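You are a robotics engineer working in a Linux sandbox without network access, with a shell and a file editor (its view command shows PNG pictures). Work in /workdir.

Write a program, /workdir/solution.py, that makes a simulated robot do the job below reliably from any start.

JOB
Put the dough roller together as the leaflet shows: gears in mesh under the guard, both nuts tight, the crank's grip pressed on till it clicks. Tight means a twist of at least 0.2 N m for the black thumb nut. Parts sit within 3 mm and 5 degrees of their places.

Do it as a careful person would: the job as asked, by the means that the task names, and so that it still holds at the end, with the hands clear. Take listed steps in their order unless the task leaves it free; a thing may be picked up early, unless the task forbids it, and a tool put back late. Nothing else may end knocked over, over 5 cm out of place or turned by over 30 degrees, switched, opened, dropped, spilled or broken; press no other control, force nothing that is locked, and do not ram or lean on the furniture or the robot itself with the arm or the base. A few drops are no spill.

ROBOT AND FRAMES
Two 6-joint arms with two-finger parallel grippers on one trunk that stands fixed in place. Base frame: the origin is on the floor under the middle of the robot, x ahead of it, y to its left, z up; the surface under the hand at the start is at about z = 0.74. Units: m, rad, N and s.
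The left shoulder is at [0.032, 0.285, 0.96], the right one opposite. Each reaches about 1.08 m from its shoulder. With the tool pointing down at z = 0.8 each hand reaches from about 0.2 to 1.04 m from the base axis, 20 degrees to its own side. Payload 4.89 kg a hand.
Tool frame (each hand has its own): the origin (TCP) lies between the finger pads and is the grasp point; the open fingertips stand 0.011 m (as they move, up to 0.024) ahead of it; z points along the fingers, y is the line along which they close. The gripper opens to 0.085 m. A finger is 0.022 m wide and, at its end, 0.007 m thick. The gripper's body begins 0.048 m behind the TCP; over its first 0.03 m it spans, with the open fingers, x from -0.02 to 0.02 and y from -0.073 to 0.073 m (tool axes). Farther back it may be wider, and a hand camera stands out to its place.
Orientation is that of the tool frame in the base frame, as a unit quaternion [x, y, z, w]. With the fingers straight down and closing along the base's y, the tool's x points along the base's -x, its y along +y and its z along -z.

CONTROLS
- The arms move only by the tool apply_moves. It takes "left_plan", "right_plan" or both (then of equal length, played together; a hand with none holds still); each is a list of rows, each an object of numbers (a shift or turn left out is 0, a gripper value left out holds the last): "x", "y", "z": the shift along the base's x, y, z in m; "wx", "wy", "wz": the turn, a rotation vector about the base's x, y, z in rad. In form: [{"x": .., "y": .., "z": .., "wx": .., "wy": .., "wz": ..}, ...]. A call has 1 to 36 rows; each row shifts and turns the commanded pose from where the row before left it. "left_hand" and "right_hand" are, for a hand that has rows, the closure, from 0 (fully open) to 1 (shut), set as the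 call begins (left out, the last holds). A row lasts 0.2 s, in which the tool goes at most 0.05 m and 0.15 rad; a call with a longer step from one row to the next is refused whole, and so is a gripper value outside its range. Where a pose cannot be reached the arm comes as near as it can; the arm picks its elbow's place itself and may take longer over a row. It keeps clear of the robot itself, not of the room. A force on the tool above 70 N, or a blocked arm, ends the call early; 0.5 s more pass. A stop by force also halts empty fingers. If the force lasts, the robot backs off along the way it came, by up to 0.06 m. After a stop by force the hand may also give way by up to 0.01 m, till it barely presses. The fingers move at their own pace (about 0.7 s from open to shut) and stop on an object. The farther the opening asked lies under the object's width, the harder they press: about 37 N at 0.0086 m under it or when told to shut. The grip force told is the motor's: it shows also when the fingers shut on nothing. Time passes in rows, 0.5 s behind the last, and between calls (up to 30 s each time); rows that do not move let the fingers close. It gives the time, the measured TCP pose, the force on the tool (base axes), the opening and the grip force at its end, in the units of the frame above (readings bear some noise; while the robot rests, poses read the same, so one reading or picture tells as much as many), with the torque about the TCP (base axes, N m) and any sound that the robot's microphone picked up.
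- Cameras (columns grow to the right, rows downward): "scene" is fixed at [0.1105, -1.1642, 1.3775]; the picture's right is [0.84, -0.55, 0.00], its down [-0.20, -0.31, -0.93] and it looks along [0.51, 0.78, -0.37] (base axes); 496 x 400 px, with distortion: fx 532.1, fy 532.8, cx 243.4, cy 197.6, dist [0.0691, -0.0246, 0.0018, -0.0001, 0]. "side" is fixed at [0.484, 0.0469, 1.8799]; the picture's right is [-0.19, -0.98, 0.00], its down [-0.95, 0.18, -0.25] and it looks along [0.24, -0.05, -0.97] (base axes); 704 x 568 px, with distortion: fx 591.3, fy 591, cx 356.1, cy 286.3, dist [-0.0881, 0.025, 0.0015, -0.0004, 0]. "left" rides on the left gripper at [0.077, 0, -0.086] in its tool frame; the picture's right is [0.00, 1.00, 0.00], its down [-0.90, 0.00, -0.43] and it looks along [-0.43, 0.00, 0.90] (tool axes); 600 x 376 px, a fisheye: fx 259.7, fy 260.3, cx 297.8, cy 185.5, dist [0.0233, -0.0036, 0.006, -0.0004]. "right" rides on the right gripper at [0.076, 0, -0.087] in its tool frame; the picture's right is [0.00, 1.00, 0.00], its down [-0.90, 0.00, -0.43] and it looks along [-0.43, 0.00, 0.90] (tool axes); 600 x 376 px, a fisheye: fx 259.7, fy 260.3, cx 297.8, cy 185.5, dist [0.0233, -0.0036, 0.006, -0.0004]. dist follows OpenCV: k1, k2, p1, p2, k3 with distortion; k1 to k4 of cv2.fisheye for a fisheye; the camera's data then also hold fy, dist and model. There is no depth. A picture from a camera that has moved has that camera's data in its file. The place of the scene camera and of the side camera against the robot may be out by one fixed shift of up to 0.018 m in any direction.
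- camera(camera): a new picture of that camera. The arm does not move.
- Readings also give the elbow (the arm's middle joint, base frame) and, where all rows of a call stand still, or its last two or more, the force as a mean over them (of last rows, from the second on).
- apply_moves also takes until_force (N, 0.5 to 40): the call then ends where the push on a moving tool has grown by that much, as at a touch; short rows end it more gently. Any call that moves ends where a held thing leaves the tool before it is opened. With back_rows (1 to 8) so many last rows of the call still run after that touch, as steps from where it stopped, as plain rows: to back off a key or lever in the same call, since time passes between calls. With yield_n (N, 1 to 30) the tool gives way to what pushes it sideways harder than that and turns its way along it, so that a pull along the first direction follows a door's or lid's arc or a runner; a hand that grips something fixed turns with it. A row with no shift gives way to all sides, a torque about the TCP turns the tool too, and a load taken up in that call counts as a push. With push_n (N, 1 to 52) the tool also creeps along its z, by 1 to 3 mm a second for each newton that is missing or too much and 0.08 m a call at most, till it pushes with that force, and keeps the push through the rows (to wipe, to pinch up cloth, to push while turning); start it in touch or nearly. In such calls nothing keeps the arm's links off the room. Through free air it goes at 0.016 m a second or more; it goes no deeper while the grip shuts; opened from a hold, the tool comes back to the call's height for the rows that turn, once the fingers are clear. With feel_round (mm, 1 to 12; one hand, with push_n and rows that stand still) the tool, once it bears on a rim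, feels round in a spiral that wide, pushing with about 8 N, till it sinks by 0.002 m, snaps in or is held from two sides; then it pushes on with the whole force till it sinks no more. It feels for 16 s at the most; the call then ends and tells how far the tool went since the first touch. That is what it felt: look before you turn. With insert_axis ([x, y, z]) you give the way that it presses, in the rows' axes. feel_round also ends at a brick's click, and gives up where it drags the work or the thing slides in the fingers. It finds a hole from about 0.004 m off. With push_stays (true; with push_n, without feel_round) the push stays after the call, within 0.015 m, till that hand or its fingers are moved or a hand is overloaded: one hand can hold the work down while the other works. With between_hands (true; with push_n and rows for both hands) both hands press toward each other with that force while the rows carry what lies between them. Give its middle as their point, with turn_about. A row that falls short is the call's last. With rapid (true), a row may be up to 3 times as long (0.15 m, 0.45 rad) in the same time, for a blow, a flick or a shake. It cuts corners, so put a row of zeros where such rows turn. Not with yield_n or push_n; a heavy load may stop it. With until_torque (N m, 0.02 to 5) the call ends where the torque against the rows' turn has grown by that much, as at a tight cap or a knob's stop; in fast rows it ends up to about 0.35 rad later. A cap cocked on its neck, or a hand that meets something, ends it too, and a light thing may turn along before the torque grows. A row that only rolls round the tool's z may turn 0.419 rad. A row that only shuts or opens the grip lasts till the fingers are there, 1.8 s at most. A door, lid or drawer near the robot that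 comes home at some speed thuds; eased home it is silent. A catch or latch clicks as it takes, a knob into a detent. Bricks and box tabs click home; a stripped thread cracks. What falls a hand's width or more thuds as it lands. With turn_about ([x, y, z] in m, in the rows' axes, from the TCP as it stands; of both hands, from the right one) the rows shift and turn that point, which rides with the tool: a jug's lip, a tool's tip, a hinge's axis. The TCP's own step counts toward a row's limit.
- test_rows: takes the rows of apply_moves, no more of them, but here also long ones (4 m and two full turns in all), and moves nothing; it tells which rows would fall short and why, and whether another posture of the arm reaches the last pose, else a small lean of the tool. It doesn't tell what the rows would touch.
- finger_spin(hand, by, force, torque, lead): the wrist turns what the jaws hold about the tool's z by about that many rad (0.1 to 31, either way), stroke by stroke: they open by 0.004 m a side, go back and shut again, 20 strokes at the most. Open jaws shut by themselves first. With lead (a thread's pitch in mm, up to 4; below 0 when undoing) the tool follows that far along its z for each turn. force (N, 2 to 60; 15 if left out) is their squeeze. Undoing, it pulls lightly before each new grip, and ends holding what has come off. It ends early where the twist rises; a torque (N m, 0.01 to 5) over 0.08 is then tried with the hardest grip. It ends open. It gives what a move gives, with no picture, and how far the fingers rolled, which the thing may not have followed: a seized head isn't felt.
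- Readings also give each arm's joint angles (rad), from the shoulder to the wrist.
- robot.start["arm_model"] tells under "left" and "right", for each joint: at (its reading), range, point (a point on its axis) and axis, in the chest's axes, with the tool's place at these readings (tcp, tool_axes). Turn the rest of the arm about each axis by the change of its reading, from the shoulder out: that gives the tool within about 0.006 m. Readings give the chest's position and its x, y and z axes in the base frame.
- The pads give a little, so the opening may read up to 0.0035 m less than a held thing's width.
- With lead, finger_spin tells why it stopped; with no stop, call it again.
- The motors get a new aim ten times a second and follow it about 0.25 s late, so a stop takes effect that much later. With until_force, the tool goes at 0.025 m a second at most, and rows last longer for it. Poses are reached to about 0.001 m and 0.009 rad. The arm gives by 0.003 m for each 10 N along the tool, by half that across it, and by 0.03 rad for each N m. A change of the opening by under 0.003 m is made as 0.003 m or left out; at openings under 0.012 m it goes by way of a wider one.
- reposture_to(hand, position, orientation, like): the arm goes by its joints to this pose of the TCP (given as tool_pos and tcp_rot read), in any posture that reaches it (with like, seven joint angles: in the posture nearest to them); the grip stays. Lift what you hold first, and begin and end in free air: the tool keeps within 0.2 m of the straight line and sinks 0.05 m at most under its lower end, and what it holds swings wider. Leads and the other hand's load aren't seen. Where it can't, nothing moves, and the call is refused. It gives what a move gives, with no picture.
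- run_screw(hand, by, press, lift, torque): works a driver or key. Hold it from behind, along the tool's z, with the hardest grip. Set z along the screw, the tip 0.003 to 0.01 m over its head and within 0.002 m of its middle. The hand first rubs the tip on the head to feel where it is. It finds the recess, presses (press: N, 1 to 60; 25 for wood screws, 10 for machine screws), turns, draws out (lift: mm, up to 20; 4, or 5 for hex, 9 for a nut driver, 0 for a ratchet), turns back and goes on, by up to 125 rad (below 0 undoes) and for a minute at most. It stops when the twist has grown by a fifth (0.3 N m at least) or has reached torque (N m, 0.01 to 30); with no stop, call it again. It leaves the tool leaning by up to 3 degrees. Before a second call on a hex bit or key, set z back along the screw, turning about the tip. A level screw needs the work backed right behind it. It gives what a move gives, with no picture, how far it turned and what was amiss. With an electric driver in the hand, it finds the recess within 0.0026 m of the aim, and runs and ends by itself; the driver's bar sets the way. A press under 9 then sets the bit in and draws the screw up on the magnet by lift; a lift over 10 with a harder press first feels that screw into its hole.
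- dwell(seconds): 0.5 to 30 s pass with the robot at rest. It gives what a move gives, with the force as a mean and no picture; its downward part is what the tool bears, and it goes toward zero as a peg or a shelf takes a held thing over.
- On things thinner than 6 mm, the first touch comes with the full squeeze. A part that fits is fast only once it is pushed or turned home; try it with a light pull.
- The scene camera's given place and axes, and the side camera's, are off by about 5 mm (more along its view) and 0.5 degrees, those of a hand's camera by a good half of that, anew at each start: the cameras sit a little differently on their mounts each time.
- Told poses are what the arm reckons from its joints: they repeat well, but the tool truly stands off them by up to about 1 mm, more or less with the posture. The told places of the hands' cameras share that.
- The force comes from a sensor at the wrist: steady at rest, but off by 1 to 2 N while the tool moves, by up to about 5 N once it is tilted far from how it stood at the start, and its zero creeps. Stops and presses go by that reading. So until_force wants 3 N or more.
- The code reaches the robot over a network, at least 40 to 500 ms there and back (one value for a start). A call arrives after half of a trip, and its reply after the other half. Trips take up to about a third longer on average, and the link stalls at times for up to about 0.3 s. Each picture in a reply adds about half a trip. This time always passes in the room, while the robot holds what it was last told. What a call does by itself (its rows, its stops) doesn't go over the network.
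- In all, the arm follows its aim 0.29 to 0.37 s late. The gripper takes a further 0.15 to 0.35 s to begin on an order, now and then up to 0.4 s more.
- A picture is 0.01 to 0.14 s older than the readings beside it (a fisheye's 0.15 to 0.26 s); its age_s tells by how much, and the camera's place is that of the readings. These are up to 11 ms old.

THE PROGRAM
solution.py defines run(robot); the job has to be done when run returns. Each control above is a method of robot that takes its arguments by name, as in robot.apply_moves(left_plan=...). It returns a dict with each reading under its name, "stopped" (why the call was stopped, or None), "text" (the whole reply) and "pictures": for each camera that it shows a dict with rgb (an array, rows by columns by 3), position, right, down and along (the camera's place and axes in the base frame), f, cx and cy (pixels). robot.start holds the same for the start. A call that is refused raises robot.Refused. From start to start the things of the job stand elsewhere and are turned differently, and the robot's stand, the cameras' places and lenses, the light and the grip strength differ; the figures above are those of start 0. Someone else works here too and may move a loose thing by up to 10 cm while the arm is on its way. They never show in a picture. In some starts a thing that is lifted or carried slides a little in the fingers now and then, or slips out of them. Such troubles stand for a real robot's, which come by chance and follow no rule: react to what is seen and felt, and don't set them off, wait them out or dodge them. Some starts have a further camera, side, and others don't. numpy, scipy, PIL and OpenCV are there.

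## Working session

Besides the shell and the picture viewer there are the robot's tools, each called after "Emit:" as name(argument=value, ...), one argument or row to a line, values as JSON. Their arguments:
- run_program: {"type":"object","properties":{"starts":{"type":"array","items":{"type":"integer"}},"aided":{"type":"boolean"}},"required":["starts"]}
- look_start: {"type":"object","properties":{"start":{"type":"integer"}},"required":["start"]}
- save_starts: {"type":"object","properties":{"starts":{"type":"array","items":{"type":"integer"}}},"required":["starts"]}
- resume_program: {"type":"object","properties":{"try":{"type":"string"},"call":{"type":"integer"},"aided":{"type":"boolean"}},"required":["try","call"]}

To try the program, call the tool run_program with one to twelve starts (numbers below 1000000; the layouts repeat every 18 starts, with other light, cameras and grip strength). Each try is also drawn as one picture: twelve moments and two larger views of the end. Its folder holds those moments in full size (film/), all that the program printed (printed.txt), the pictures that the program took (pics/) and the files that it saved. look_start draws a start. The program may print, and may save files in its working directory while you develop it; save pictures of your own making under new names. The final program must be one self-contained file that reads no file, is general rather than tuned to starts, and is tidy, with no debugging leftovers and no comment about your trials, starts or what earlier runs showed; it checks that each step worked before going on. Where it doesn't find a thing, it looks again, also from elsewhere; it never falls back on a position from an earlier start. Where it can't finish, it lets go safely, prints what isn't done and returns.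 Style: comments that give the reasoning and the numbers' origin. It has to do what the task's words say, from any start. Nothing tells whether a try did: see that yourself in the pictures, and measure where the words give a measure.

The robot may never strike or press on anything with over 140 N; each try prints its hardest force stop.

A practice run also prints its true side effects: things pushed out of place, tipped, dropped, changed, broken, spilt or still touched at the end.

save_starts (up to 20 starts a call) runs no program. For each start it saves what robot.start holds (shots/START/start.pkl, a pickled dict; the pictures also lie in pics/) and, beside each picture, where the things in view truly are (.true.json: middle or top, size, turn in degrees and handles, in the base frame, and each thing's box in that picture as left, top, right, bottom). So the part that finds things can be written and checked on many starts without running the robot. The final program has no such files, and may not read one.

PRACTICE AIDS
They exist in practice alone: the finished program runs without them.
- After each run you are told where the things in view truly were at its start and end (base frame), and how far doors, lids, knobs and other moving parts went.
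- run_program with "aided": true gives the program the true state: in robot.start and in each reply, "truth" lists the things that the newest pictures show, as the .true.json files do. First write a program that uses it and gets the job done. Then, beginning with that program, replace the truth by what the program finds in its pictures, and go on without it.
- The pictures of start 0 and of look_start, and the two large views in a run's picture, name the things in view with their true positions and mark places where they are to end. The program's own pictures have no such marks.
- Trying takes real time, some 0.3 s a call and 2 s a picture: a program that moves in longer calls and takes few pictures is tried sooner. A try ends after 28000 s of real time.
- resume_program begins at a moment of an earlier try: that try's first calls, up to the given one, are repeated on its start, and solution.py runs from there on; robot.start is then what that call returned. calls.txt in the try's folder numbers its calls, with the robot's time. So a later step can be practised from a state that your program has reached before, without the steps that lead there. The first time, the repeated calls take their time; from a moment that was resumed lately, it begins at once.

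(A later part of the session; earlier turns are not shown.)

```bash
cd /workdir && cat src/m_eyes.py src/n_hands.py
```

```text
# ---------------------------------------------------------------------------------------------
# Looking
# ---------------------------------------------------------------------------------------------

class Eyes:
    """Finds the things, and measures them from close by."""

    # Each hand's looks over its own half of the table: x, |y|, and the tool's lean and roll.
    SURVEY = ((0.42, 0.42, 0, 0), (0.62, 0.46, 0, -70), (0.78, 0.38, 15, -130),
              (0.78, 0.1, 15, 140), (0.62, 0.12, 0, 60), (0.42, 0.1, 0, 0))
    # At this height the fingers pass well over the leaflet.
    SURVEY_HEIGHT = 1.12
    # Shares of a kind's clarity: above SURE it is the real thing, below DOUBTFUL it is not,
    # and from close by LIKELY is enough.
    SURE, LIKELY, DOUBTFUL = 0.75, 0.6, 0.4

    def __init__(self, arms, world, mover):
        self.arms, self.world, self.mover, self.kinds = arms, world, mover, world.kinds

    def _survey(self, attempt):
        views = []
        for hand, (x, y, lean, roll) in itertools.product(HANDS, self.SURVEY):
            tool = shift(x, -y, self.SURVEY_HEIGHT) @ turn(EY, -lean) @ turn(EZ, -roll - 70 * attempt) @ DOWN
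            with contextlib.suppress(Setback):
                self.mover.go(hand, MIRROR[hand] @ tool @ MIRROR[hand])
                views.append(self.mover.look(hand))
        return views

    def _beside_frame(self, attempt):
        """Steep views of the table on both sides of the frame, each time from somewhat elsewhere."""
        views = []
        for side, (x, y) in itertools.product((1, -1), ((-0.12, 0.18), (-0.1, 0.42), (0.14, 0.42), (0.14, 0.18))):
            target = self.world.frame.pose[:3, 3] + (x, side * (y + 0.08 * (attempt % 2)), 0)
            with contextlib.suppress(Setback):
                views.append(self.mover.look_at(target, 0.38, (70 - 10 * attempt, 85), unlike=views[-1:],
                                                through=self.world.things))
        return views

    def views_of(self, thing, count, distance, elevations, hands=HANDS, unlike=()):
        """Views of a thing by one hand, each from another side."""
        views = []
        through = [thing] + self.world.fitted * (thing is self.world.frame)
        for _ in range(count):
            views.append(self.mover.look_at(thing.middle, distance, elevations, hands, [*unlike, *views], through))
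            hands = (views[0].name,)
        return views

    def get_bearings(self):
        """Finds frame and leaflet, and calibrates the cameras on the frame. Returns the views."""
        world, unseen = self.world, self.world.unseen
        for attempt in range(3):
            world.things, world.unseen = [], unseen
            self.arms.mounts.update({hand: np.eye(4) for hand in HANDS})
            views = self._survey(attempt)
            for kind in (self.kinds.frame, self.kinds.leaflet):
                found = world.search(kind, Overhead(views, FLOOR, *world.AREA), [kind.first_rest], 4)
                world.things += [thing for thing in found[:1] if thing.quality > self.DOUBTFUL * kind.clarity]
            # A leaflet that three surveys do not show is not in the arms' way.
            if world.all(self.kinds.frame) and (world.all(self.kinds.leaflet) or attempt == 2):
                frame, world.unseen = world.frame, []
                close = [view for hand in HANDS[::-1] for view in self.views_of(frame, 6, 0.33, (40, 60, 80), (hand,))]
                frame.pose = calibrate(frame.kind.shape, frame.pose, close, world.items(frame), self.arms.mounts)
                qualities = [judge(frame.kind, frame.pose, [view], world.items(frame))[0] for view in close]
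                if np.percentile(qualities, 20) > self.LIKELY * frame.kind.clarity:
                    return views + close
        raise Setback("the frame is nowhere to be seen")

    def take_stock(self, views):
        """Finds all loose parts, and the boards that some of them lie on."""
        world, kinds = self.world, self.kinds
        for attempt in range(4):
            views = views[-24:] + (self._survey(attempt) if attempt == 2 else []) + self._beside_frame(attempt)
            overhead = Overhead(views, FLOOR, *world.AREA)
            for kind, count in kinds.stock:
                # Only the tall guard topples by itself; for the others that is a late resort.
                rests = [kind.first_rest] + (kind.rests if kind is kinds.guard or attempt > 1 else [])
                for thing in world.search(kind, overhead, rests, count + 3) if len(world.all(kind)) < count else ():
                    if len(world.all(kind)) < count and thing.quality > self.DOUBTFUL * kind.clarity:
                        world.things.append(thing)
                        if thing.quality < self.SURE * kind.clarity and not self._confirm(thing, rests):
                            world.things.remove(thing)
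            missing = [kind.name for kind, count in kinds.stock if len(world.all(kind)) < count]
            if not missing:
                self._tell_rollers(views)
                self._find_boards(overhead)
                world.mark_bounds()
                return
        raise Setback("not found: " + ", ".join(missing))

    def _tell_rollers(self, views):
        """The drive roller is the one that shows more of a hexagon beyond its shaft."""
        def lead(thing):
            others = self.world.items(thing)
            best = best_views(thing.kind, thing.pose, views, others, 8)
            return np.subtract(*(judge(kind, thing.pose, best, others)[1] for kind in (self.kinds.drive, self.kinds.top)))
        max(self.world.all(self.kinds.top), key=lead).kind = self.kinds.drive

    def _find_boards(self, overhead):
        """The boards are mostly hidden, so the parts on them hint at where they are."""
        world, kinds = self.world, self.kinds
        drive, top, plate = (levelled(world.all(kind)[0].pose) for kind in (kinds.drive, kinds.top, kinds.plate))
        hints = {kinds.rack: [T @ shift(y=y) for T in (drive, top) for y in (-0.036, 0.036)],
                 kinds.board: [plate @ S @ shift(0.045) for S in kinds.plate.turns]}
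        for kind, poses in hints.items():
            poses = [pose(T[:3, :3], (*T[:2, 3], FLOOR)) for T in poses]
            world.things += world.search(kind, overhead, [kind.first_rest], 2, hints=poses)[:1]

    def _close_views(self, thing):
        return self.views_of(thing, 2, 0.25 + 0.6 * thing.kind.shape.radius, (50, 70))

    def _confirm(self, thing, rests):
        try:
            return self.measure(thing, self._close_views(thing), 8, rests)
        except Setback:
            return False

    def measure(self, thing, views, off, rests=()):
        """Fits a thing that lies on the table, within off (mm); tells whether the views bear it out."""
        kind = thing.kind
        others = self.world.items(thing)
        T, quality = refine(kind, thing.pose, views, others, off, rests, 4 if thing.fallen else 0.15)
        if quality > self.LIKELY * kind.clarity:
            self.world.move(thing, T)
        return quality > self.LIKELY * kind.clarity

    def _gone(self, thing, views):
        """Whether a thing is missing from its place, as far as the views show that place well."""
        kind, others = thing.kind, self.world.items(thing)
        points = apply(thing.pose, some(kind.patches[0][1], 20))
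        views = [view for view in views if view.worth > 0.7 and view.pixels_per_metre(thing.middle) > 600
                 and view.free(points, others).mean() > 0.7]
        return bool(views) and refine(kind, thing.pose, views, others, 3)[1] < self.DOUBTFUL * kind.clarity

    def inspect(self, thing):
        """Measures a thing from close by, and finds whatever has been moved in its neighbourhood."""
        views = self._close_views(thing)
        if not self.measure(thing, views, 8, [thing.kind.first_rest, *thing.kind.rests]):
            views = self.find_again(thing)
        if thing.kind in (self.kinds.drive, self.kinds.top):
            rolls = np.arange(0, 360 / len(thing.kind.turns), 7.5)
            thing.pose = fit_roll(thing.kind, thing.pose, views, self.world.items(thing), rolls)
        for other in [self.world.frame, *self.world.loose]:
            if other is not thing and self._gone(other, views):
                with contextlib.suppress(Setback):
                    self.find_again(other)

    def find_again(self, thing):
        """Looks for a thing round its last place, then everywhere. Returns close views of it."""
        world, kind, last = self.world, thing.kind, thing.pose
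        without = [thing] + world.fitted * (thing is world.frame)
        rests, views = [kind.first_rest, *kind.rests], []
        for attempt in range(4):
            if attempt < 2:
                area = thing.middle[:2] - 0.3, thing.middle[:2] + 0.3
                with contextlib.suppress(Setback):
                    views += self.views_of(thing, 3, 0.36, (60, 75, 88), unlike=views)
            else:
                area, views = world.AREA, self._survey(attempt) + self._beside_frame(attempt - 2)
            overhead = Overhead(views, FLOOR, *area)
            for found in world.search(kind, overhead, rests, 6, without, askew=4 if thing.fallen else 0.15)[:2]:
                if found.quality > self.DOUBTFUL * kind.clarity:
                    world.move(thing, found.pose)
                    with contextlib.suppress(Setback):
                        close = self._close_views(thing)
                        if self.measure(thing, close, 8, rests):
                            return close
                    world.move(thing, last)
        raise Setback(f"the {kind.name} is nowhere to be seen")

    def hexagon_roll(self):
        """How far (degrees) the drive roller is turned from having a flat of its hexagon on top."""
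        world, shape, views = self.world, Shape([hexagon()], step=1), []
        drive = world.all(self.kinds.drive)[0]
        for _ in range(3):
            target = apply(world.frame.pose @ DRIVE_SEAT, shape.middle + (-0.008, 0, 0))
            views.append(self.mover.look_at(target, 0.19, (30, 45, 60), unlike=views, through=[drive]))
        others, seat = world.items(drive), world.frame.pose @ DRIVE_SEAT
        # Each view has its own small error of place, so only the turns are pooled.
        rolls, supports = np.arange(-30, 30, 1.5), 0
        for view in views:
            poses = [fit(shape, seat @ turn(EX, roll), [view], others, (1, 1, 1, 0.01, 0.3, 0.3), (1.5, 1, 0.7),
                         seat[:3, :3]) for roll in rolls]
            supports += np.array([edge_support(shape, T, view, others).mean() for T in poses])
        print(np.round(supports, 2), file=_LOG)
        return rolls[ndimage.gaussian_filter1d(supports, 2, mode="wrap").argmax()]

    def locate_frame(self, view):
        """Corrects the frame's pose to what this camera sees from this posture."""
        frame = self.world.frame
        others = self.world.items(frame)
        if len(view.visible_edges(frame.kind.shape, frame.pose, others)[0]) < 60:
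            return
        T = fit(frame.kind.shape, frame.pose, [view], others, (1.5, 1.5, 0.1, 0.02, 0.02, 0.3), (3, 2, 1, 0.7))
        if judge(frame.kind, T, [view], others)[0] < self.DOUBTFUL * frame.kind.clarity:
            raise Setback("the frame is not where it was")
        self.world.move(frame, T)

    def locate_held(self, hand, view):
        """Corrects the pose of the held part in the hand: it may have slid or swung between the pads."""
        thing, in_hand = self.mover.loads[hand]
        kind, others = thing.kind, self.world.items(thing)
        pads = apply(inverse(in_hand), EZ * (finger_lead(view.opening) - 0.01))

        def fitted(start, give, reaches):
            T = fit(kind.shape, start, [view], others, give, reaches, view.tool[:3, :3], pads)
            return (*judge(kind, T, [view], others), T)

        quality, _, T = fitted(view.tool @ in_hand, (2, 0.5, 0.7, 1, 2, 1), (3, 2, 1, 0.7))
        if quality < self.DOUBTFUL * kind.clarity:
            raise Setback(f"the {kind.name} does not sit in the hand as it should")
        thing.pose = T
        self.mover.loads[hand] = thing, inverse(view.tool) @ T

    def locate_fitted(self, thing, views, give):
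        """Corrects the pose of a fitted part, as far as give allows in the frame's axes; returns the quality."""
        others = self.world.items(thing)
        T = fit(thing.kind.shape, thing.pose, views, others, give, (3, 2, 1, 0.7), self.world.frame.pose[:3, :3])
        self.world.move(thing, T)
        return judge(thing.kind, T, views, others)[0]


# ---------------------------------------------------------------------------------------------
# Taking parts and setting them down
# ---------------------------------------------------------------------------------------------

class Handler:
    """Takes parts, sets them down on free spots, and turns them over there where that is needed."""

    # The lightest touch that the wrist's sensor tells from its own error in motion.
    TOUCH = 5.0

    def __init__(self, arms, world, mover, eyes):
        self.arms, self.world, self.mover, self.eyes = arms, world, mover, eyes
        # For each hand, the number of the grasp that it last took.
        self.grasps = {}
        # For each hand, the stop at which it last took something.
        self.origins = {}

    def guarded(self, hand, goal, step=0.005, force=TOUCH + 2):
        """A straight move that expects to meet nothing."""
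        stopped = self.arms.slide(hand, goal, step, until_force=force)
        if stopped:
            raise Setback(stopped)

    def free_stops(self, thing, rests, keep_out=()):
        """Stops for a thing on the few best free spots of the table, turned every way."""
        world, kind = self.world, thing.kind
        items = world.items(thing)
        x, y = np.meshgrid(*(np.arange(low, high, 0.02) for low, high in zip(*world.AREA)))
        spots = np.c_[x.ravel(), y.ravel(), np.full(x.size, FLOOR)]
        spots = spots[world.inland(spots) > 0.6 * kind.shape.radius]
        room = np.min([shape.distance(apply(inverse(T), spots + height * EZ))
                       for shape, T in [*items, *keep_out] for height in (0.004, 0.025)], 0)
        room -= np.linalg.norm(np.ptp(apply(rests[0], kind.shape.corners), axis=0)[:2]) / 2
        # Good spots leave room for a leaning hand, and lie where both arms reach with ease.
        tools = moved(np.tile(DOWN, (len(spots), 1, 1)), spots + 0.05 * EZ)
        reach = sum(np.minimum(strain(joints_for(hand, tools)), 1.5) for hand in HANDS)
        costs = np.where(room > 0.012, reach - 40 * np.minimum(room, 0.09)
                         + 3 * np.linalg.norm(spots[:, :2] - (0.55, 0), axis=1), np.inf)
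        stops = []
        for _ in range(4):
            spot = spots[costs.argmin()]
            if np.isfinite(costs.min()):
                for rest in rests:
                    poses = []
                    for T in (shift(*spot) @ S @ rest for S in spun(EZ, 12)):
                        poses += [] if any(kind.alike(T, other) for other in poses) else [T]
                    stops += [Stop(kind, T, items) for T in poses]
            costs[np.linalg.norm(spots - spot, axis=1) < 0.12] = np.inf
        return stops

    def plan(self, thing, start, goals):
        """The first carry of the best chain from start to one of the goals, or None."""
        cost, chain = plan_carries(start, goals)
        if cost > 1.5 * REGRASP_COST:
            cost, chain = plan_carries(start, goals, self.free_stops(thing, thing.kind.rests))
        return chain[0] if chain else None

    def grab(self, hand, thing, grasp, width, play, alone=True):
        """Closes the hand on a thing, after a last look at it from just before."""
        arms, back = self.arms, shift(z=-Stop.RUN_IN)
        if alone:
            self.mover.park(OTHER[hand])
        arms.open_to(hand, min(width + 2 * play, FULL_OPENING))
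        self.mover.go(hand, thing.pose @ grasp @ back, alone)
        view = self.mover.look(hand)
        if thing is self.world.frame or thing.seat is not None:
            self.eyes.locate_frame(view)
        elif not self.eyes.measure(thing, [view], 3):
            raise Setback(f"the {thing.kind.name} is not where it was")
        tool = thing.pose @ grasp
        try:
            self.guarded(hand, tool @ back)
            self.guarded(hand, tool)
            arms.open_to(hand, 0)
            # The pads give, so the opening may read up to 3.5 mm under the width.
            if not -4.5 * MM < arms.opening(hand) - width < 2 * MM:
                raise Setback(f"the hand has not got the {thing.kind.name}")
        except Setback:
            self.withdraw(hand, width + 2 * play)
            raise

    def withdraw(self, hand, opening):
        """Opens the hand and draws it back along its fingers."""
        self.mover.loads[hand] = None
        self.arms.open_to(hand, min(opening, FULL_OPENING))
        self.arms.slide(hand, self.arms.aim[hand] @ shift(z=-Stop.RUN_IN), 0.012)

    def take(self, thing, start, h, j):
        hand, kind = HANDS[h], thing.kind
        thing.pose, play = start.choice(h, j)
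        self.grab(hand, thing, kind.grasps[j], kind.widths[j], play)
        # The fingers centre and square the part; along their pads it stays as far off as the arm was.
        x, _, z = (inverse(thing.pose @ kind.grasps[j]) @ self.arms.tool(hand))[:3, 3]
        self.mover.loads[hand] = thing, shift(-x, 0, -z) @ inverse(kind.grasps[j])
        self.grasps[hand], self.origins[hand] = j, start
        thing.fallen, tool = False, self.arms.aim[hand]
        for by in start.way[::-1]:
            # The heaviest part weighs 5 N, and that counts as a push.
            self.guarded(hand, moved(tool, by), force=20)

    def release(self, hand, play):
        thing, in_hand = self.mover.loads[hand]
        thing.pose = self.arms.tool(hand) @ in_hand
        self.withdraw(hand, thing.kind.widths[self.grasps[hand]] + 2 * play)

    def set_down(self, hand, stop):
        thing, in_hand = self.mover.loads[hand]
        T, play = stop.choice(HANDS.index(hand), self.grasps[hand])
        self.mover.go(hand, moved(T, stop.way[0]) @ inverse(in_hand))
        with contextlib.suppress(Setback):
            self.eyes.locate_held(hand, self.mover.look(hand))
        tool = T @ inverse(self.mover.loads[hand][1])
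        self.guarded(hand, moved(tool, stop.way[0]))
        self.arms.slide(hand, moved(tool, -0.004 * EZ), 0.0025, until_force=self.TOUCH)
        if not self.holds(hand):
            raise Setback(f"the {thing.kind.name} has slipped")
        self.release(hand, play)
        thing.pose = T

    def set_aside(self, thing, keep_out):
        """Puts a part that is in the way on a free spot."""
        self.eyes.inspect(thing)
        start = Stop(thing.kind, thing.pose, self.world.items(thing))
        _, chain = plan_carries(start, self.free_stops(thing, thing.kind.rests, keep_out) or [start])
        if not chain or chain[0][1] is start:
            raise Setback(f"the {thing.kind.name} cannot be put out of the way")
        _, stop, h, j = chain[0]
        self.take(thing, start, h, j)
        self.set_down(HANDS[h], stop)
        self.eyes.inspect(thing)

    def holds(self, hand):
        thing, _ = self.mover.loads[hand]
        slipped = "left the tool" in str(self.arms.reading["stopped"])
        return not slipped and self.arms.opening(hand) > thing.kind.widths[self.grasps[hand]] - 4.5 * MM

    def empty_hands(self):
        """After a setback: notes what has fallen, and sets down what is still held."""
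        for hand in HANDS:
            if self.mover.loads[hand] and self.holds(hand):
                thing, h, j = self.mover.loads[hand][0], HANDS.index(hand), self.grasps[hand]
                stops = sorted(self.free_stops(thing, thing.kind.rests), key=lambda stop: stop.best[h, j])
                for stop in [self.origins[hand], *stops]:
                    while np.isfinite(stop.best[h, j]) and not stop.settled(h, j):
                        pass
                    if np.isfinite(stop.best[h, j]):
                        with contextlib.suppress(Setback):
                            self.set_down(hand, stop)
                        break
            if self.mover.loads[hand] and not self.holds(hand):
                thing, in_hand = self.mover.loads[hand]
                x, y, _ = apply(self.arms.tool(hand) @ in_hand, thing.kind.shape.middle)
                thing.pose, thing.fallen = shift(x, y, FLOOR) @ thing.kind.rests[0], True
                self.mover.loads[hand] = None
            if self.mover.loads[hand]:
                raise Setback(f"the {self.mover.loads[hand][0].kind.name} cannot be set down")
```

```bash
cd /workdir && cat src/o_places.py src/p_site.py src/l_plan.py
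```

```text
# ---------------------------------------------------------------------------------------------
# The leaflet's steps
# ---------------------------------------------------------------------------------------------

def at(x, y, z):
    return shift(x * MM, y * MM, z * MM)


def offset(x=0.0, y=0.0, z=0.0, roll=0.0):
    """A twist in the frame's axes from a shift (mm) and a roll (degrees) about the rollers' direction."""
    return np.array([x * MM, y * MM, z * MM, np.radians(roll), 0, 0])


# What to try where a part is blocked. The chamfers catch about 1 mm, and the socket about 3 degrees.
BESIDE = [offset(0.9 * x, 0.9 * y) for x, y in ((1, 0), (-1, 0), (0, 1), (0, -1), (2, 0), (-2, 0), (0, 2), (0, -2))]
BESIDE_END_ON = [offset(0, twist[1] / MM, twist[0] / MM) for twist in BESIDE]
ROLLED = [offset(roll=3.5 * k * s) for k in range(1, 9) for s in (1, -1)]


class Place:
    """Where a part goes and how it gets there, in the frame's axes."""

    def __init__(self, name, kind, seat, way, watch=(0, 0, 0), tries=BESIDE, rest=0):
        """way holds the shifts (mm) from the seat at which the part is lined up by sight; the last is
        some 4 mm short of its first touch. watch is the side from which the camera sees the fit best.
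        rest is how much of the way (mm) may be left when a light push no longer moves the part."""
        self.name, self.kind, self.seat, self.watch = name, kind, seat, np.array(watch)
        self.way, self.tries, self.rest = np.array(way) * MM, [offset(), offset(), *tries], rest * MM
        self.out = unit(self.way[-1])
        self.thing = None

    @property
    def filled(self):
        return self.thing is not None and self.thing.seat is not None

    def liking(self, frame, tools):
        return 0.5 * (1 - tools[..., :3, 0] @ frame[:3, :3] @ self.watch)

    def stop(self, frame, items):
        return Stop(self.kind, frame @ self.seat, items, self.way @ frame[:3, :3].T,
                    functools.partial(self.liking, frame))


class NutPlace(Place):
    def liking(self, frame, tools):
        """The wrist spins a nut about the tool's own axis, so that has to be the stud's."""
        return np.where(tools[..., 2, 2] < -0.999, 0.0, np.inf)


# The crank hangs straight down with its socket toward the frame; the grip's bore faces the crank.
DRIVE_SEAT = at(0, 0, DRIVE_AXIS)
CRANK_ON_DRIVE = at(HUB_FACE, 0, 0) @ pose(axes_from(-EX, -EY))
GRIP_ON_CRANK = at(CRANK_THROW, 0, CRANK_THICKNESS)
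# Half of the 30 degrees from tooth to tooth: a gap of the top gear faces a tooth of the lower one.
HALF_PITCH = 15


def leaflet_places(kinds):
    """The leaflet's steps 2 to 11 in their order. The ways follow from the measured sizes."""
    def above(*heights):
        return [(0, 0, height) for height in heights]

    ends = ((1, "at the gears' end"), (-1, "at the crank's end"))
    return [
        Place("drive roller", kinds.drive, DRIVE_SEAT, above(115, 17), watch=EX),
        *(Place(f"bronze block {end}", kinds.bronze, at(s * POST_X, 0, BRONZE_FOOT), above(95, 65.5))
          for s, end in ends),
        Place("top roller", kinds.top, at(0, 0, TOP_AXIS) @ turn(EX, HALF_PITCH), above(80, 28), watch=EX,
              tries=ROLLED[4:6] + BESIDE),
        *(Place(f"keeper {end}", kinds.keeper, at(s * POST_X, 0, KEEPER_FOOT), above(60, 29.5)) for s, end in ends),
        # The guard comes in sideways over its socket, round the gears.
        Place("guard", kinds.guard, at(107.5, 0, BASE_TOP), [(40, 0, 26), (0, 0, 19)], watch=EX),
        # Straight over its place, the plate would hide the whole frame from the camera.
        Place("top plate", kinds.plate, at(0, 0, PLATE_FOOT), [(0, 60, 50), (0, 0, 24)]),
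        # A nut that has found its stud sinks 3 mm over it before the thread begins.
        *(NutPlace(f"thumb nut {end}", kinds.nut, at(s * POST_X, -s * STUD_Y, NUT_FOOT), above(42, 16), rest=8)
          for s, end in ends),
        *(Place("dough table", kinds.table, at(0, s * 60, BASE_TOP), [(0, s * 25, 40), (0, 0, 19)], watch=s * EY)
          for s in (1, -1)),
        Place("crank", kinds.crank, DRIVE_SEAT @ CRANK_ON_DRIVE, [(-50, 0, 0), (-24, 0, 0)],
              tries=ROLLED[:4] + BESIDE_END_ON[:4] + ROLLED[4:]),
        Place("crank's grip", kinds.grip, DRIVE_SEAT @ CRANK_ON_DRIVE @ GRIP_ON_CRANK, [(-55, 0, 0), (-35, 0, 0)],
              tries=BESIDE_END_ON, rest=15),
    ]


class Touch:
    """Poses from which the shut fingertips can push on something, in the form of a kind's grasps."""

    # They stand this far (mm) short of the touch.
    SHORT = 5

    def __init__(self, tips):
        self.grasps, self.turns = np.array(tips) @ shift(z=-finger_lead(0)), np.eye(4)[None]
        self.widths = self.grasp_costs = np.zeros(len(tips))


# On the grip's end, with the fingers' leading edge (11 mm from their middle) just under its axis.
PUSH = Touch([turn(EX, side) @ at(-Touch.SHORT, 0, -3) @ turn(EY, -lean) @ at(-11, 0, 0) @ DOWN @ turn(EZ, roll)
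              for side in range(-45, 46, 15) for lean in range(0, 61, 10) for roll in (0, 180)])
# On the top plate, between the nuts.
HOLD = Touch([at(x, 0, NUT_FOOT + Touch.SHORT + lean / 5) @ turn(EZ, side) @ turn(EY, lean) @ DOWN @ turn(EZ, roll)
              for x in (-30, 10, 50) for lean in (0, 12, 24) for side in range(0, 360, 60 if lean else 360)
              for roll in range(0, 360, 45)])


def pressing_poses(frame, grip, items):
    """How one hand can push on the grip's end while the other holds the assembly down.
    Returns the cost, the pushing hand and each hand's tool pose."""
    end = pose(frame[:3, :3], apply(grip, GRIP_LENGTH * MM * EZ))
    options = [(np.inf, None, None)]
    for hand in HANDS:
        push = Stop(PUSH, end, items, [-0.012 * frame[:3, 0]], partners={hand: PARKED})
        for _ in range(3):
            push_cost, h, j = push.cheapest()
            if np.isfinite(push_cost):
                hold = Stop(HOLD, frame, items, (), partners={OTHER[hand]: push.joints(h, j)})
                hold_cost, _, k = hold.cheapest()
                options.append((push_cost + hold_cost, hand,
                                {hand: end @ PUSH.grasps[j], OTHER[hand]: frame @ HOLD.grasps[k]}))
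                # The next round tries a clearly different lean, which may leave the other arm more room.
                push.rule_out(PUSH.grasps[:, :3, 2] @ PUSH.grasps[j, :3, 2] > np.cos(np.radians(22)))
    return min(options, key=lambda option: option[0])


# ---------------------------------------------------------------------------------------------
# A good site for the frame
# ---------------------------------------------------------------------------------------------

class Siting:
    """The nuts need an upright tool and the crank a leaning one from beyond the frame's end. Where
    the arms cannot do that as the frame stands, they first lift it to a site where they can."""

    # Costs, in the units of a grasp's awkwardness: of moving the frame, and of clearing a part away.
    MOVE_COST, CLEARING_COST = 6.0, 4.0
    # The frame is lifted as little as will do: off the table, over the boards, or over the small parts.
    LIFTS = 0.01, 0.04, 0.062
    # Tool poses (x and z in mm, lean in degrees) that stand for the work on nuts, guard, crank and grip.
    KEY_POSES = (-82, 200, 0), (107, 190, 0), (-115, 105, 45), (-150, 45, 25)

    def __init__(self, handler, places):
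        self.handler, self.places = handler, places
        self.arms, self.world, self.mover, self.eyes = handler.arms, handler.world, handler.mover, handler.eyes

    def _gaps(self, sites, thing, above=0.0):
        """For each site, the level gap from the frame's base to those parts of a thing that are so high."""
        points = apply(thing.pose, some(np.r_[thing.kind.shape.edges[:, :3], thing.kind.shape.corners], 200))
        points = points[points[:, 2] > FLOOR + above, :2].astype(np.float32)
        middle, half = self.world.frame.kind.shape.boxes[0]
        centres, axes = (sites[:, :2, :3] @ middle + sites[:, :2, 3]).astype(np.float32), sites[:, :2, :2]
        beyond = np.abs((points - centres[:, None]) @ axes.astype(np.float32)) - half[:2].astype(np.float32)
        return np.linalg.norm(np.maximum(beyond, 0), axis=-1).min(1, initial=1.0)

    def _candidates(self):
        """Sites that lie on the table and off all fixtures, with the likeliest first."""
        world, frame = self.world, self.world.frame
        steps = np.arange(-0.3, 0.301, 0.02)
        x, y, yaw = (a.ravel() for a in np.meshgrid(steps, steps, np.arange(-110, 111, 10)))
        sites = np.tile(frame.pose, (len(x), 1, 1))
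        sites[:, :3, :3] = Rotation.from_rotvec(np.radians(yaw)[:, None] * EZ).as_matrix() @ frame.pose[:3, :3]
        sites[:, :2, 3] += np.c_[x, y]
        costs = 4 * np.hypot(x, y) + np.abs(yaw) / 60
        corners = frame.kind.shape.solids[0].corners
        keep = world.inland(placed(sites, np.c_[corners[:16], np.zeros(16)])).min(1) > 0
        for thing in world.things:
            if thing is not frame:
                sites, costs = sites[keep], costs[keep]
                gaps = self._gaps(sites, thing)
                movable = thing in world.loose and thing.kind not in (world.kinds.drive, world.kinds.top, world.kinds.plate)
                keep = movable | (gaps > 0.015)
                costs += self.CLEARING_COST * (gaps < 0.02)
        sites, costs = sites[keep], costs[keep]
        for x, z, lean in self.KEY_POSES:
            tools = sites[:, None] @ (at(x, 0, z) @ turn(EY, 180 - lean) @ np.array(spun(EZ, 2)))
            better, worse = np.sort([strain(joints_for(hand, tools)).min(1) for hand in HANDS], 0)
            costs += 3 * better + np.minimum(worse, 1.5)
        order = np.argsort(costs)
        return sites[order[np.isfinite(costs[order])]]

    def _work_cost(self, site, starts):
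        """The cost of all steps with the frame at a site; infinite if one of them cannot be done."""
        items = self.world.items(self.world.frame, *self.world.loose) + [(self.world.frame.kind.shape, site)]
        seated = [(place.kind.shape, site @ place.seat) for place in self.places]
        total = pressing_poses(site, seated[-1][1], items + seated)[0]
        # The last steps are the likeliest to be out of reach.
        for k, place in list(enumerate(self.places))[::-1]:
            stop = place.stop(site, items + seated[:k])
            cost = stop.cheapest()[0]
            if not np.isfinite(total + cost):
                return np.inf
            direct = np.mean([min(plan_carries(start, [stop])[0], cost + REGRASP_COST)
                              for start in starts if start.kind is place.kind])
            total += (cost + direct) / 2
        return total

    def _path(self, site, lift):
        here = self.world.frame.pose
        return [here, moved(here, lift * EZ), *line_between(moved(here, lift * EZ), moved(site, lift * EZ), 0.012, 0.06)]

    def _holds(self, path):
        """The best grasps of the two free prongs with which both arms can follow the path, or None."""
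        frame = self.world.frame
        kind, poses = frame.kind, some(np.array(path), 8)
        tools = poses[:, None] @ kind.grasps
        joints = {hand: joints_for(hand, tools) for hand in HANDS}
        left, right = (strain(joints[hand]).max(0) + 3 * (1 + tools[0, :, 2, 2]) for hand in HANDS)
        costs = np.where(np.outer(kind.grasps[:, 0, 3], kind.grasps[:, 0, 3]) < 0, left[:, None] + right, np.inf)
        obstacles = Obstacles(FLOOR, self.world.items(frame))
        for pair in zip(*np.unravel_index(np.argsort(costs, axis=None), costs.shape)):
            if not np.isfinite(costs[pair]):
                break
            arms = [stout_spheres(hand, joints[hand][:, j]) for hand, j in zip(HANDS, pair)]
            if sphere_gap(*arms) > Obstacles.ARM_GAP and min(map(obstacles.clearance, arms)) > 0.015:
                return pair
        return None

    def _route(self, site):
        """The cheapest way to a site: its cost, its poses, and the parts to be cleared away first."""
        world, routes = self.world, []
        for lift in self.LIFTS:
            path = np.array(self._path(site, lift))
            hit = [thing for thing in world.things if thing is not world.frame and (
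                self._gaps(path[2:], thing, lift - 0.008).min() < min(0.012, self._gaps(path[:1], thing)[0] - MM)
                or self._gaps(site[None], thing)[0] < (0.02 if thing in world.loose else 0.01))]
            if all(thing in world.loose for thing in hit):
                routes.append((self.CLEARING_COST * len(hit) + 40 * lift + 0.05 * len(path), list(path), hit))
        return min(routes, key=lambda route: route[0], default=(np.inf, None, None))

    def choose(self):
        """The best site, or None if the frame is best left where it is."""
        starts = [Stop(thing.kind, thing.pose, self.world.items(thing)) for thing in self.world.loose]
        best, lowest = None, self._work_cost(self.world.frame.pose, starts)
        tried, weighed = [], 0
        for site in self._candidates():
            if weighed == 8 or len(tried) == 150:
                break
            if not any(distance < 0.035 and angle < 15 for distance, angle in (gap_between(site, T) for T in tried)):
                tried.append(site)
                cost, path, _ = self._route(site)
                if np.isfinite(cost) and self._holds(path):
                    cost += self.MOVE_COST + self._work_cost(site, starts)
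                    weighed += np.isfinite(cost)
                    if cost < lowest:
                        best, lowest = site, cost
        if not np.isfinite(lowest):
            raise Setback("there is no site for the frame at which all steps are in reach")
        return best

    def arrange(self):
        site, frame = self.choose(), self.world.frame
        if site is None:
            return
        self.eyes.inspect(frame)
        for _ in range(len(self.world.loose)):
            cost, path, hit = self._route(site)
            if not np.isfinite(cost):
                break
            if not hit:
                return self._carry(path, site)
            self.handler.set_aside(hit[0], [(frame.kind.shape, levelled(pose(T[:3, :3], (*T[:2, 3], FLOOR))))
                                            for T in path[1::3] + [site]])
        raise Setback("the way for the frame is not free")

    def _carry(self, path, site):
        """Lifts the frame by its two free prongs, one in each hand, and sets it down at the site."""
        arms, frame, pair = self.arms, self.world.frame, self._holds(path)
        if not pair:
            raise Setback("the hands cannot carry the frame")
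        width, play, holding = frame.kind.widths[0], Stop.PLAYS[0], []
        try:
            for hand, j in zip(HANDS, pair):
                self.handler.grab(hand, frame, frame.kind.grasps[j], width, play, alone=not holding)
                holding.append(hand)
            grasps = {hand: inverse(path[0]) @ arms.aim[hand] for hand in HANDS}
            # The arms give under the weight by some millimetres, so the first of the lift is slow.
            poses = line_between(path[0], path[1], 0.005) + path[2:]
            arms.follow({hand: [T @ grasps[hand] for T in poses] for hand in HANDS})
            # Whether or not it got there, it is lowered until the table bears it.
            height = max((arms.aim[hand] @ inverse(grasps[hand]))[2, 3] for hand in HANDS) - FLOOR
            arms.follow({hand: [moved(arms.aim[hand], -down * EZ) for down in np.linspace(0, height, 16)[1:]]
                         for hand in HANDS}, until_force=25)
            reached = levelled(arms.aim["left"] @ inverse(grasps["left"]))
            self.world.move(frame, pose(reached[:3, :3], (*reached[:2, 3], FLOOR)))
        finally:
            for hand in holding:
                arms.open_to(hand, width + 2 * play)
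            for hand in holding:
                self.handler.withdraw(hand, width + 2 * play)
        for hand in HANDS[::-1]:
            self.mover.park(hand)
        self.eyes.inspect(frame)
        distance, angle = gap_between(frame.pose, site)
        if distance > 0.012 or angle > 6:
            raise Setback("the frame did not get to its site")


# ---------------------------------------------------------------------------------------------
# Choosing hands and grasps
# ---------------------------------------------------------------------------------------------

class Stop:
    """A pose at which a part is taken or let go, and what each grasp of each hand costs there.

    Costs start as lower bounds from reach and lean. The slow test for room is made on demand."""

    # The open hand comes and goes along its fingers, over this length.
    RUN_IN = 0.045
    # The gap on either side between the open fingers and the part: the widest that fits is used.
    PLAYS = 0.009, 0.004

    def __init__(self, kind, T, items, way=(0.045 * EZ,), liking=None, partners=None):
        """way holds the shifts from T that the part comes through, the farthest first. liking gives
        further costs of tool poses. partners holds the hands that may serve, each with the other
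        arm's joints meanwhile; if left out, either may, and the other arm is parked."""
        self.kind, self.pose, self.items, self.way = kind, T, items, np.reshape(way, (-1, 3))
        self.partners = dict.fromkeys(HANDS, PARKED) if partners is None else partners
        tools = (T @ kind.turns)[:, None] @ kind.grasps
        # The wrist would meet the table at more than 65 degrees from the vertical.
        upright = -tools[..., 2, 2]
        costs = np.where(upright > 0.42, kind.grasp_costs + 3 * (1 - upright), np.inf)
        for width in np.unique(kind.widths):
            spheres = hand_spheres(width)
            lowest = (tools[..., 2, :3] @ spheres[:, :3].T - spheres[:, 3]).min(-1) + tools[..., 2, 3]
            costs[(kind.widths == width) & (lowest < FLOOR + MM)] = np.inf
        costs = costs + (liking(tools) if liking else 0)
        self.costs = np.array([costs + (strain(joints_for(hand, tools)) if hand in self.partners else np.inf)
                               for hand in HANDS], np.float32)
        self.best, self.plays = self.costs.min(1), {}

    def obstacles(self):
        return {hand: Obstacles(FLOOR, self.items, stout_spheres(OTHER[hand], joints))
                for hand, joints in self.partners.items()}

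    def choice(self, h, j):
        """The cheapest variant of grasp j for hand h: the part's pose under its symmetry, and the play."""
        m = self.costs[h, :, j].argmin()
        return self.pose @ self.kind.turns[m], self.plays[h, m, j]

    def joints(self, h, j):
        return joints_for(HANDS[h], self.choice(h, j)[0] @ self.kind.grasps[j])

    def settled(self, h, j):
        """Whether the cost of this grasp is exact; if it is not, one more variant is tested."""
        m = self.costs[h, :, j].argmin()
        if (h, m, j) in self.plays:
            return True
        tool = self.pose @ self.kind.turns[m] @ self.kind.grasps[j]
        cost, self.plays[h, m, j] = self._crowding(HANDS[h], tool, self.kind.widths[j])
        self.costs[h, m, j] += cost
        self.best[h, j] = self.costs[h, :, j].min()
        return False

    def _crowding(self, hand, tool, width):
        obstacles = self.obstacles[hand]
        corners = np.r_[self.way, np.zeros((1, 3))]
        shifts = np.concatenate([np.linspace(a, b, 3, endpoint=False) for a, b in zip(corners, corners[1:])]
                                + [corners[-1:]])
        carried = np.array([moved(tool, by) for by in shifts])
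        backed = np.array([tool @ shift(z=-back) for back in np.linspace(0, self.RUN_IN, 4)])
        gap = obstacles.clearance(placed(carried, hand_spheres(width)))
        if gap > MM and obstacles.arm_clearance(hand, joints_for(hand, np.r_[carried[::3], backed[-1:]])) > 0.012:
            for play in self.PLAYS:
                open_gap = obstacles.clearance(placed(backed, hand_spheres(width + 2 * play)))
                if open_gap > (3 * MM if play > self.PLAYS[-1] else MM):
                    return 2 * (1 - ramp(min(gap, open_gap), 0, 7 * MM)) ** 2 + 0.3 * (play < self.PLAYS[0]), play
        return np.inf, 0.0

    def rule_out(self, grasps):
        self.costs[:, :, grasps] = self.best[:, grasps] = np.inf

    def cheapest(self):
        """The cost, hand and grasp of the best way to hold the part here."""
        while True:
            h, j = np.unravel_index(self.best.argmin(), self.best.shape)
            if not np.isfinite(self.best[h, j]) or self.settled(h, j):
                return self.best[h, j], h, j


# Setting a part down and taking it anew is worth this much awkwardness.
REGRASP_COST = 6.0


def plan_carries(start, goals, waysides=(), most=3):
    """The cheapest chain of carries from start to one of the goals, by way of the wayside stops.
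    Returns its cost and a list of (from, to, hand, grasp), which is empty if there is no chain."""
    stops = [*goals, *waysides]
    table = np.array([stop.best for stop in stops]).reshape(len(stops), -1)
    while True:
        # rests[k] holds, for each stop, the cost from there on with at most k more carries.
        rests = [np.where(np.arange(len(stops)) < len(goals), 0, np.inf)]
        for _ in range(most - 1 if waysides else 0):
            onward = (table + (table + rests[-1][:, None]).min(0)).min(1) + REGRASP_COST
            rests.append(np.minimum(rests[0], onward))
        chain, here, total = [], start, None
        for rest in rests[::-1]:
            costs = here.best.ravel() + table + rest[:, None]
            k, grasp = np.unravel_index(costs.argmin(), costs.shape)
            total = costs[k, grasp] if total is None else total
            if not np.isfinite(total):
                return total, []
            chain.append((here, stops[k], *np.unravel_index(grasp, here.best.shape)))
            here = stops[k]
            if k < len(goals):
                break
        if all(stop.settled(h, j) for *ends, h, j in chain for stop in ends):
            return total, chain
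        for _, stop, _, _ in chain:
            table[stops.index(stop)] = stop.best.ravel()
```

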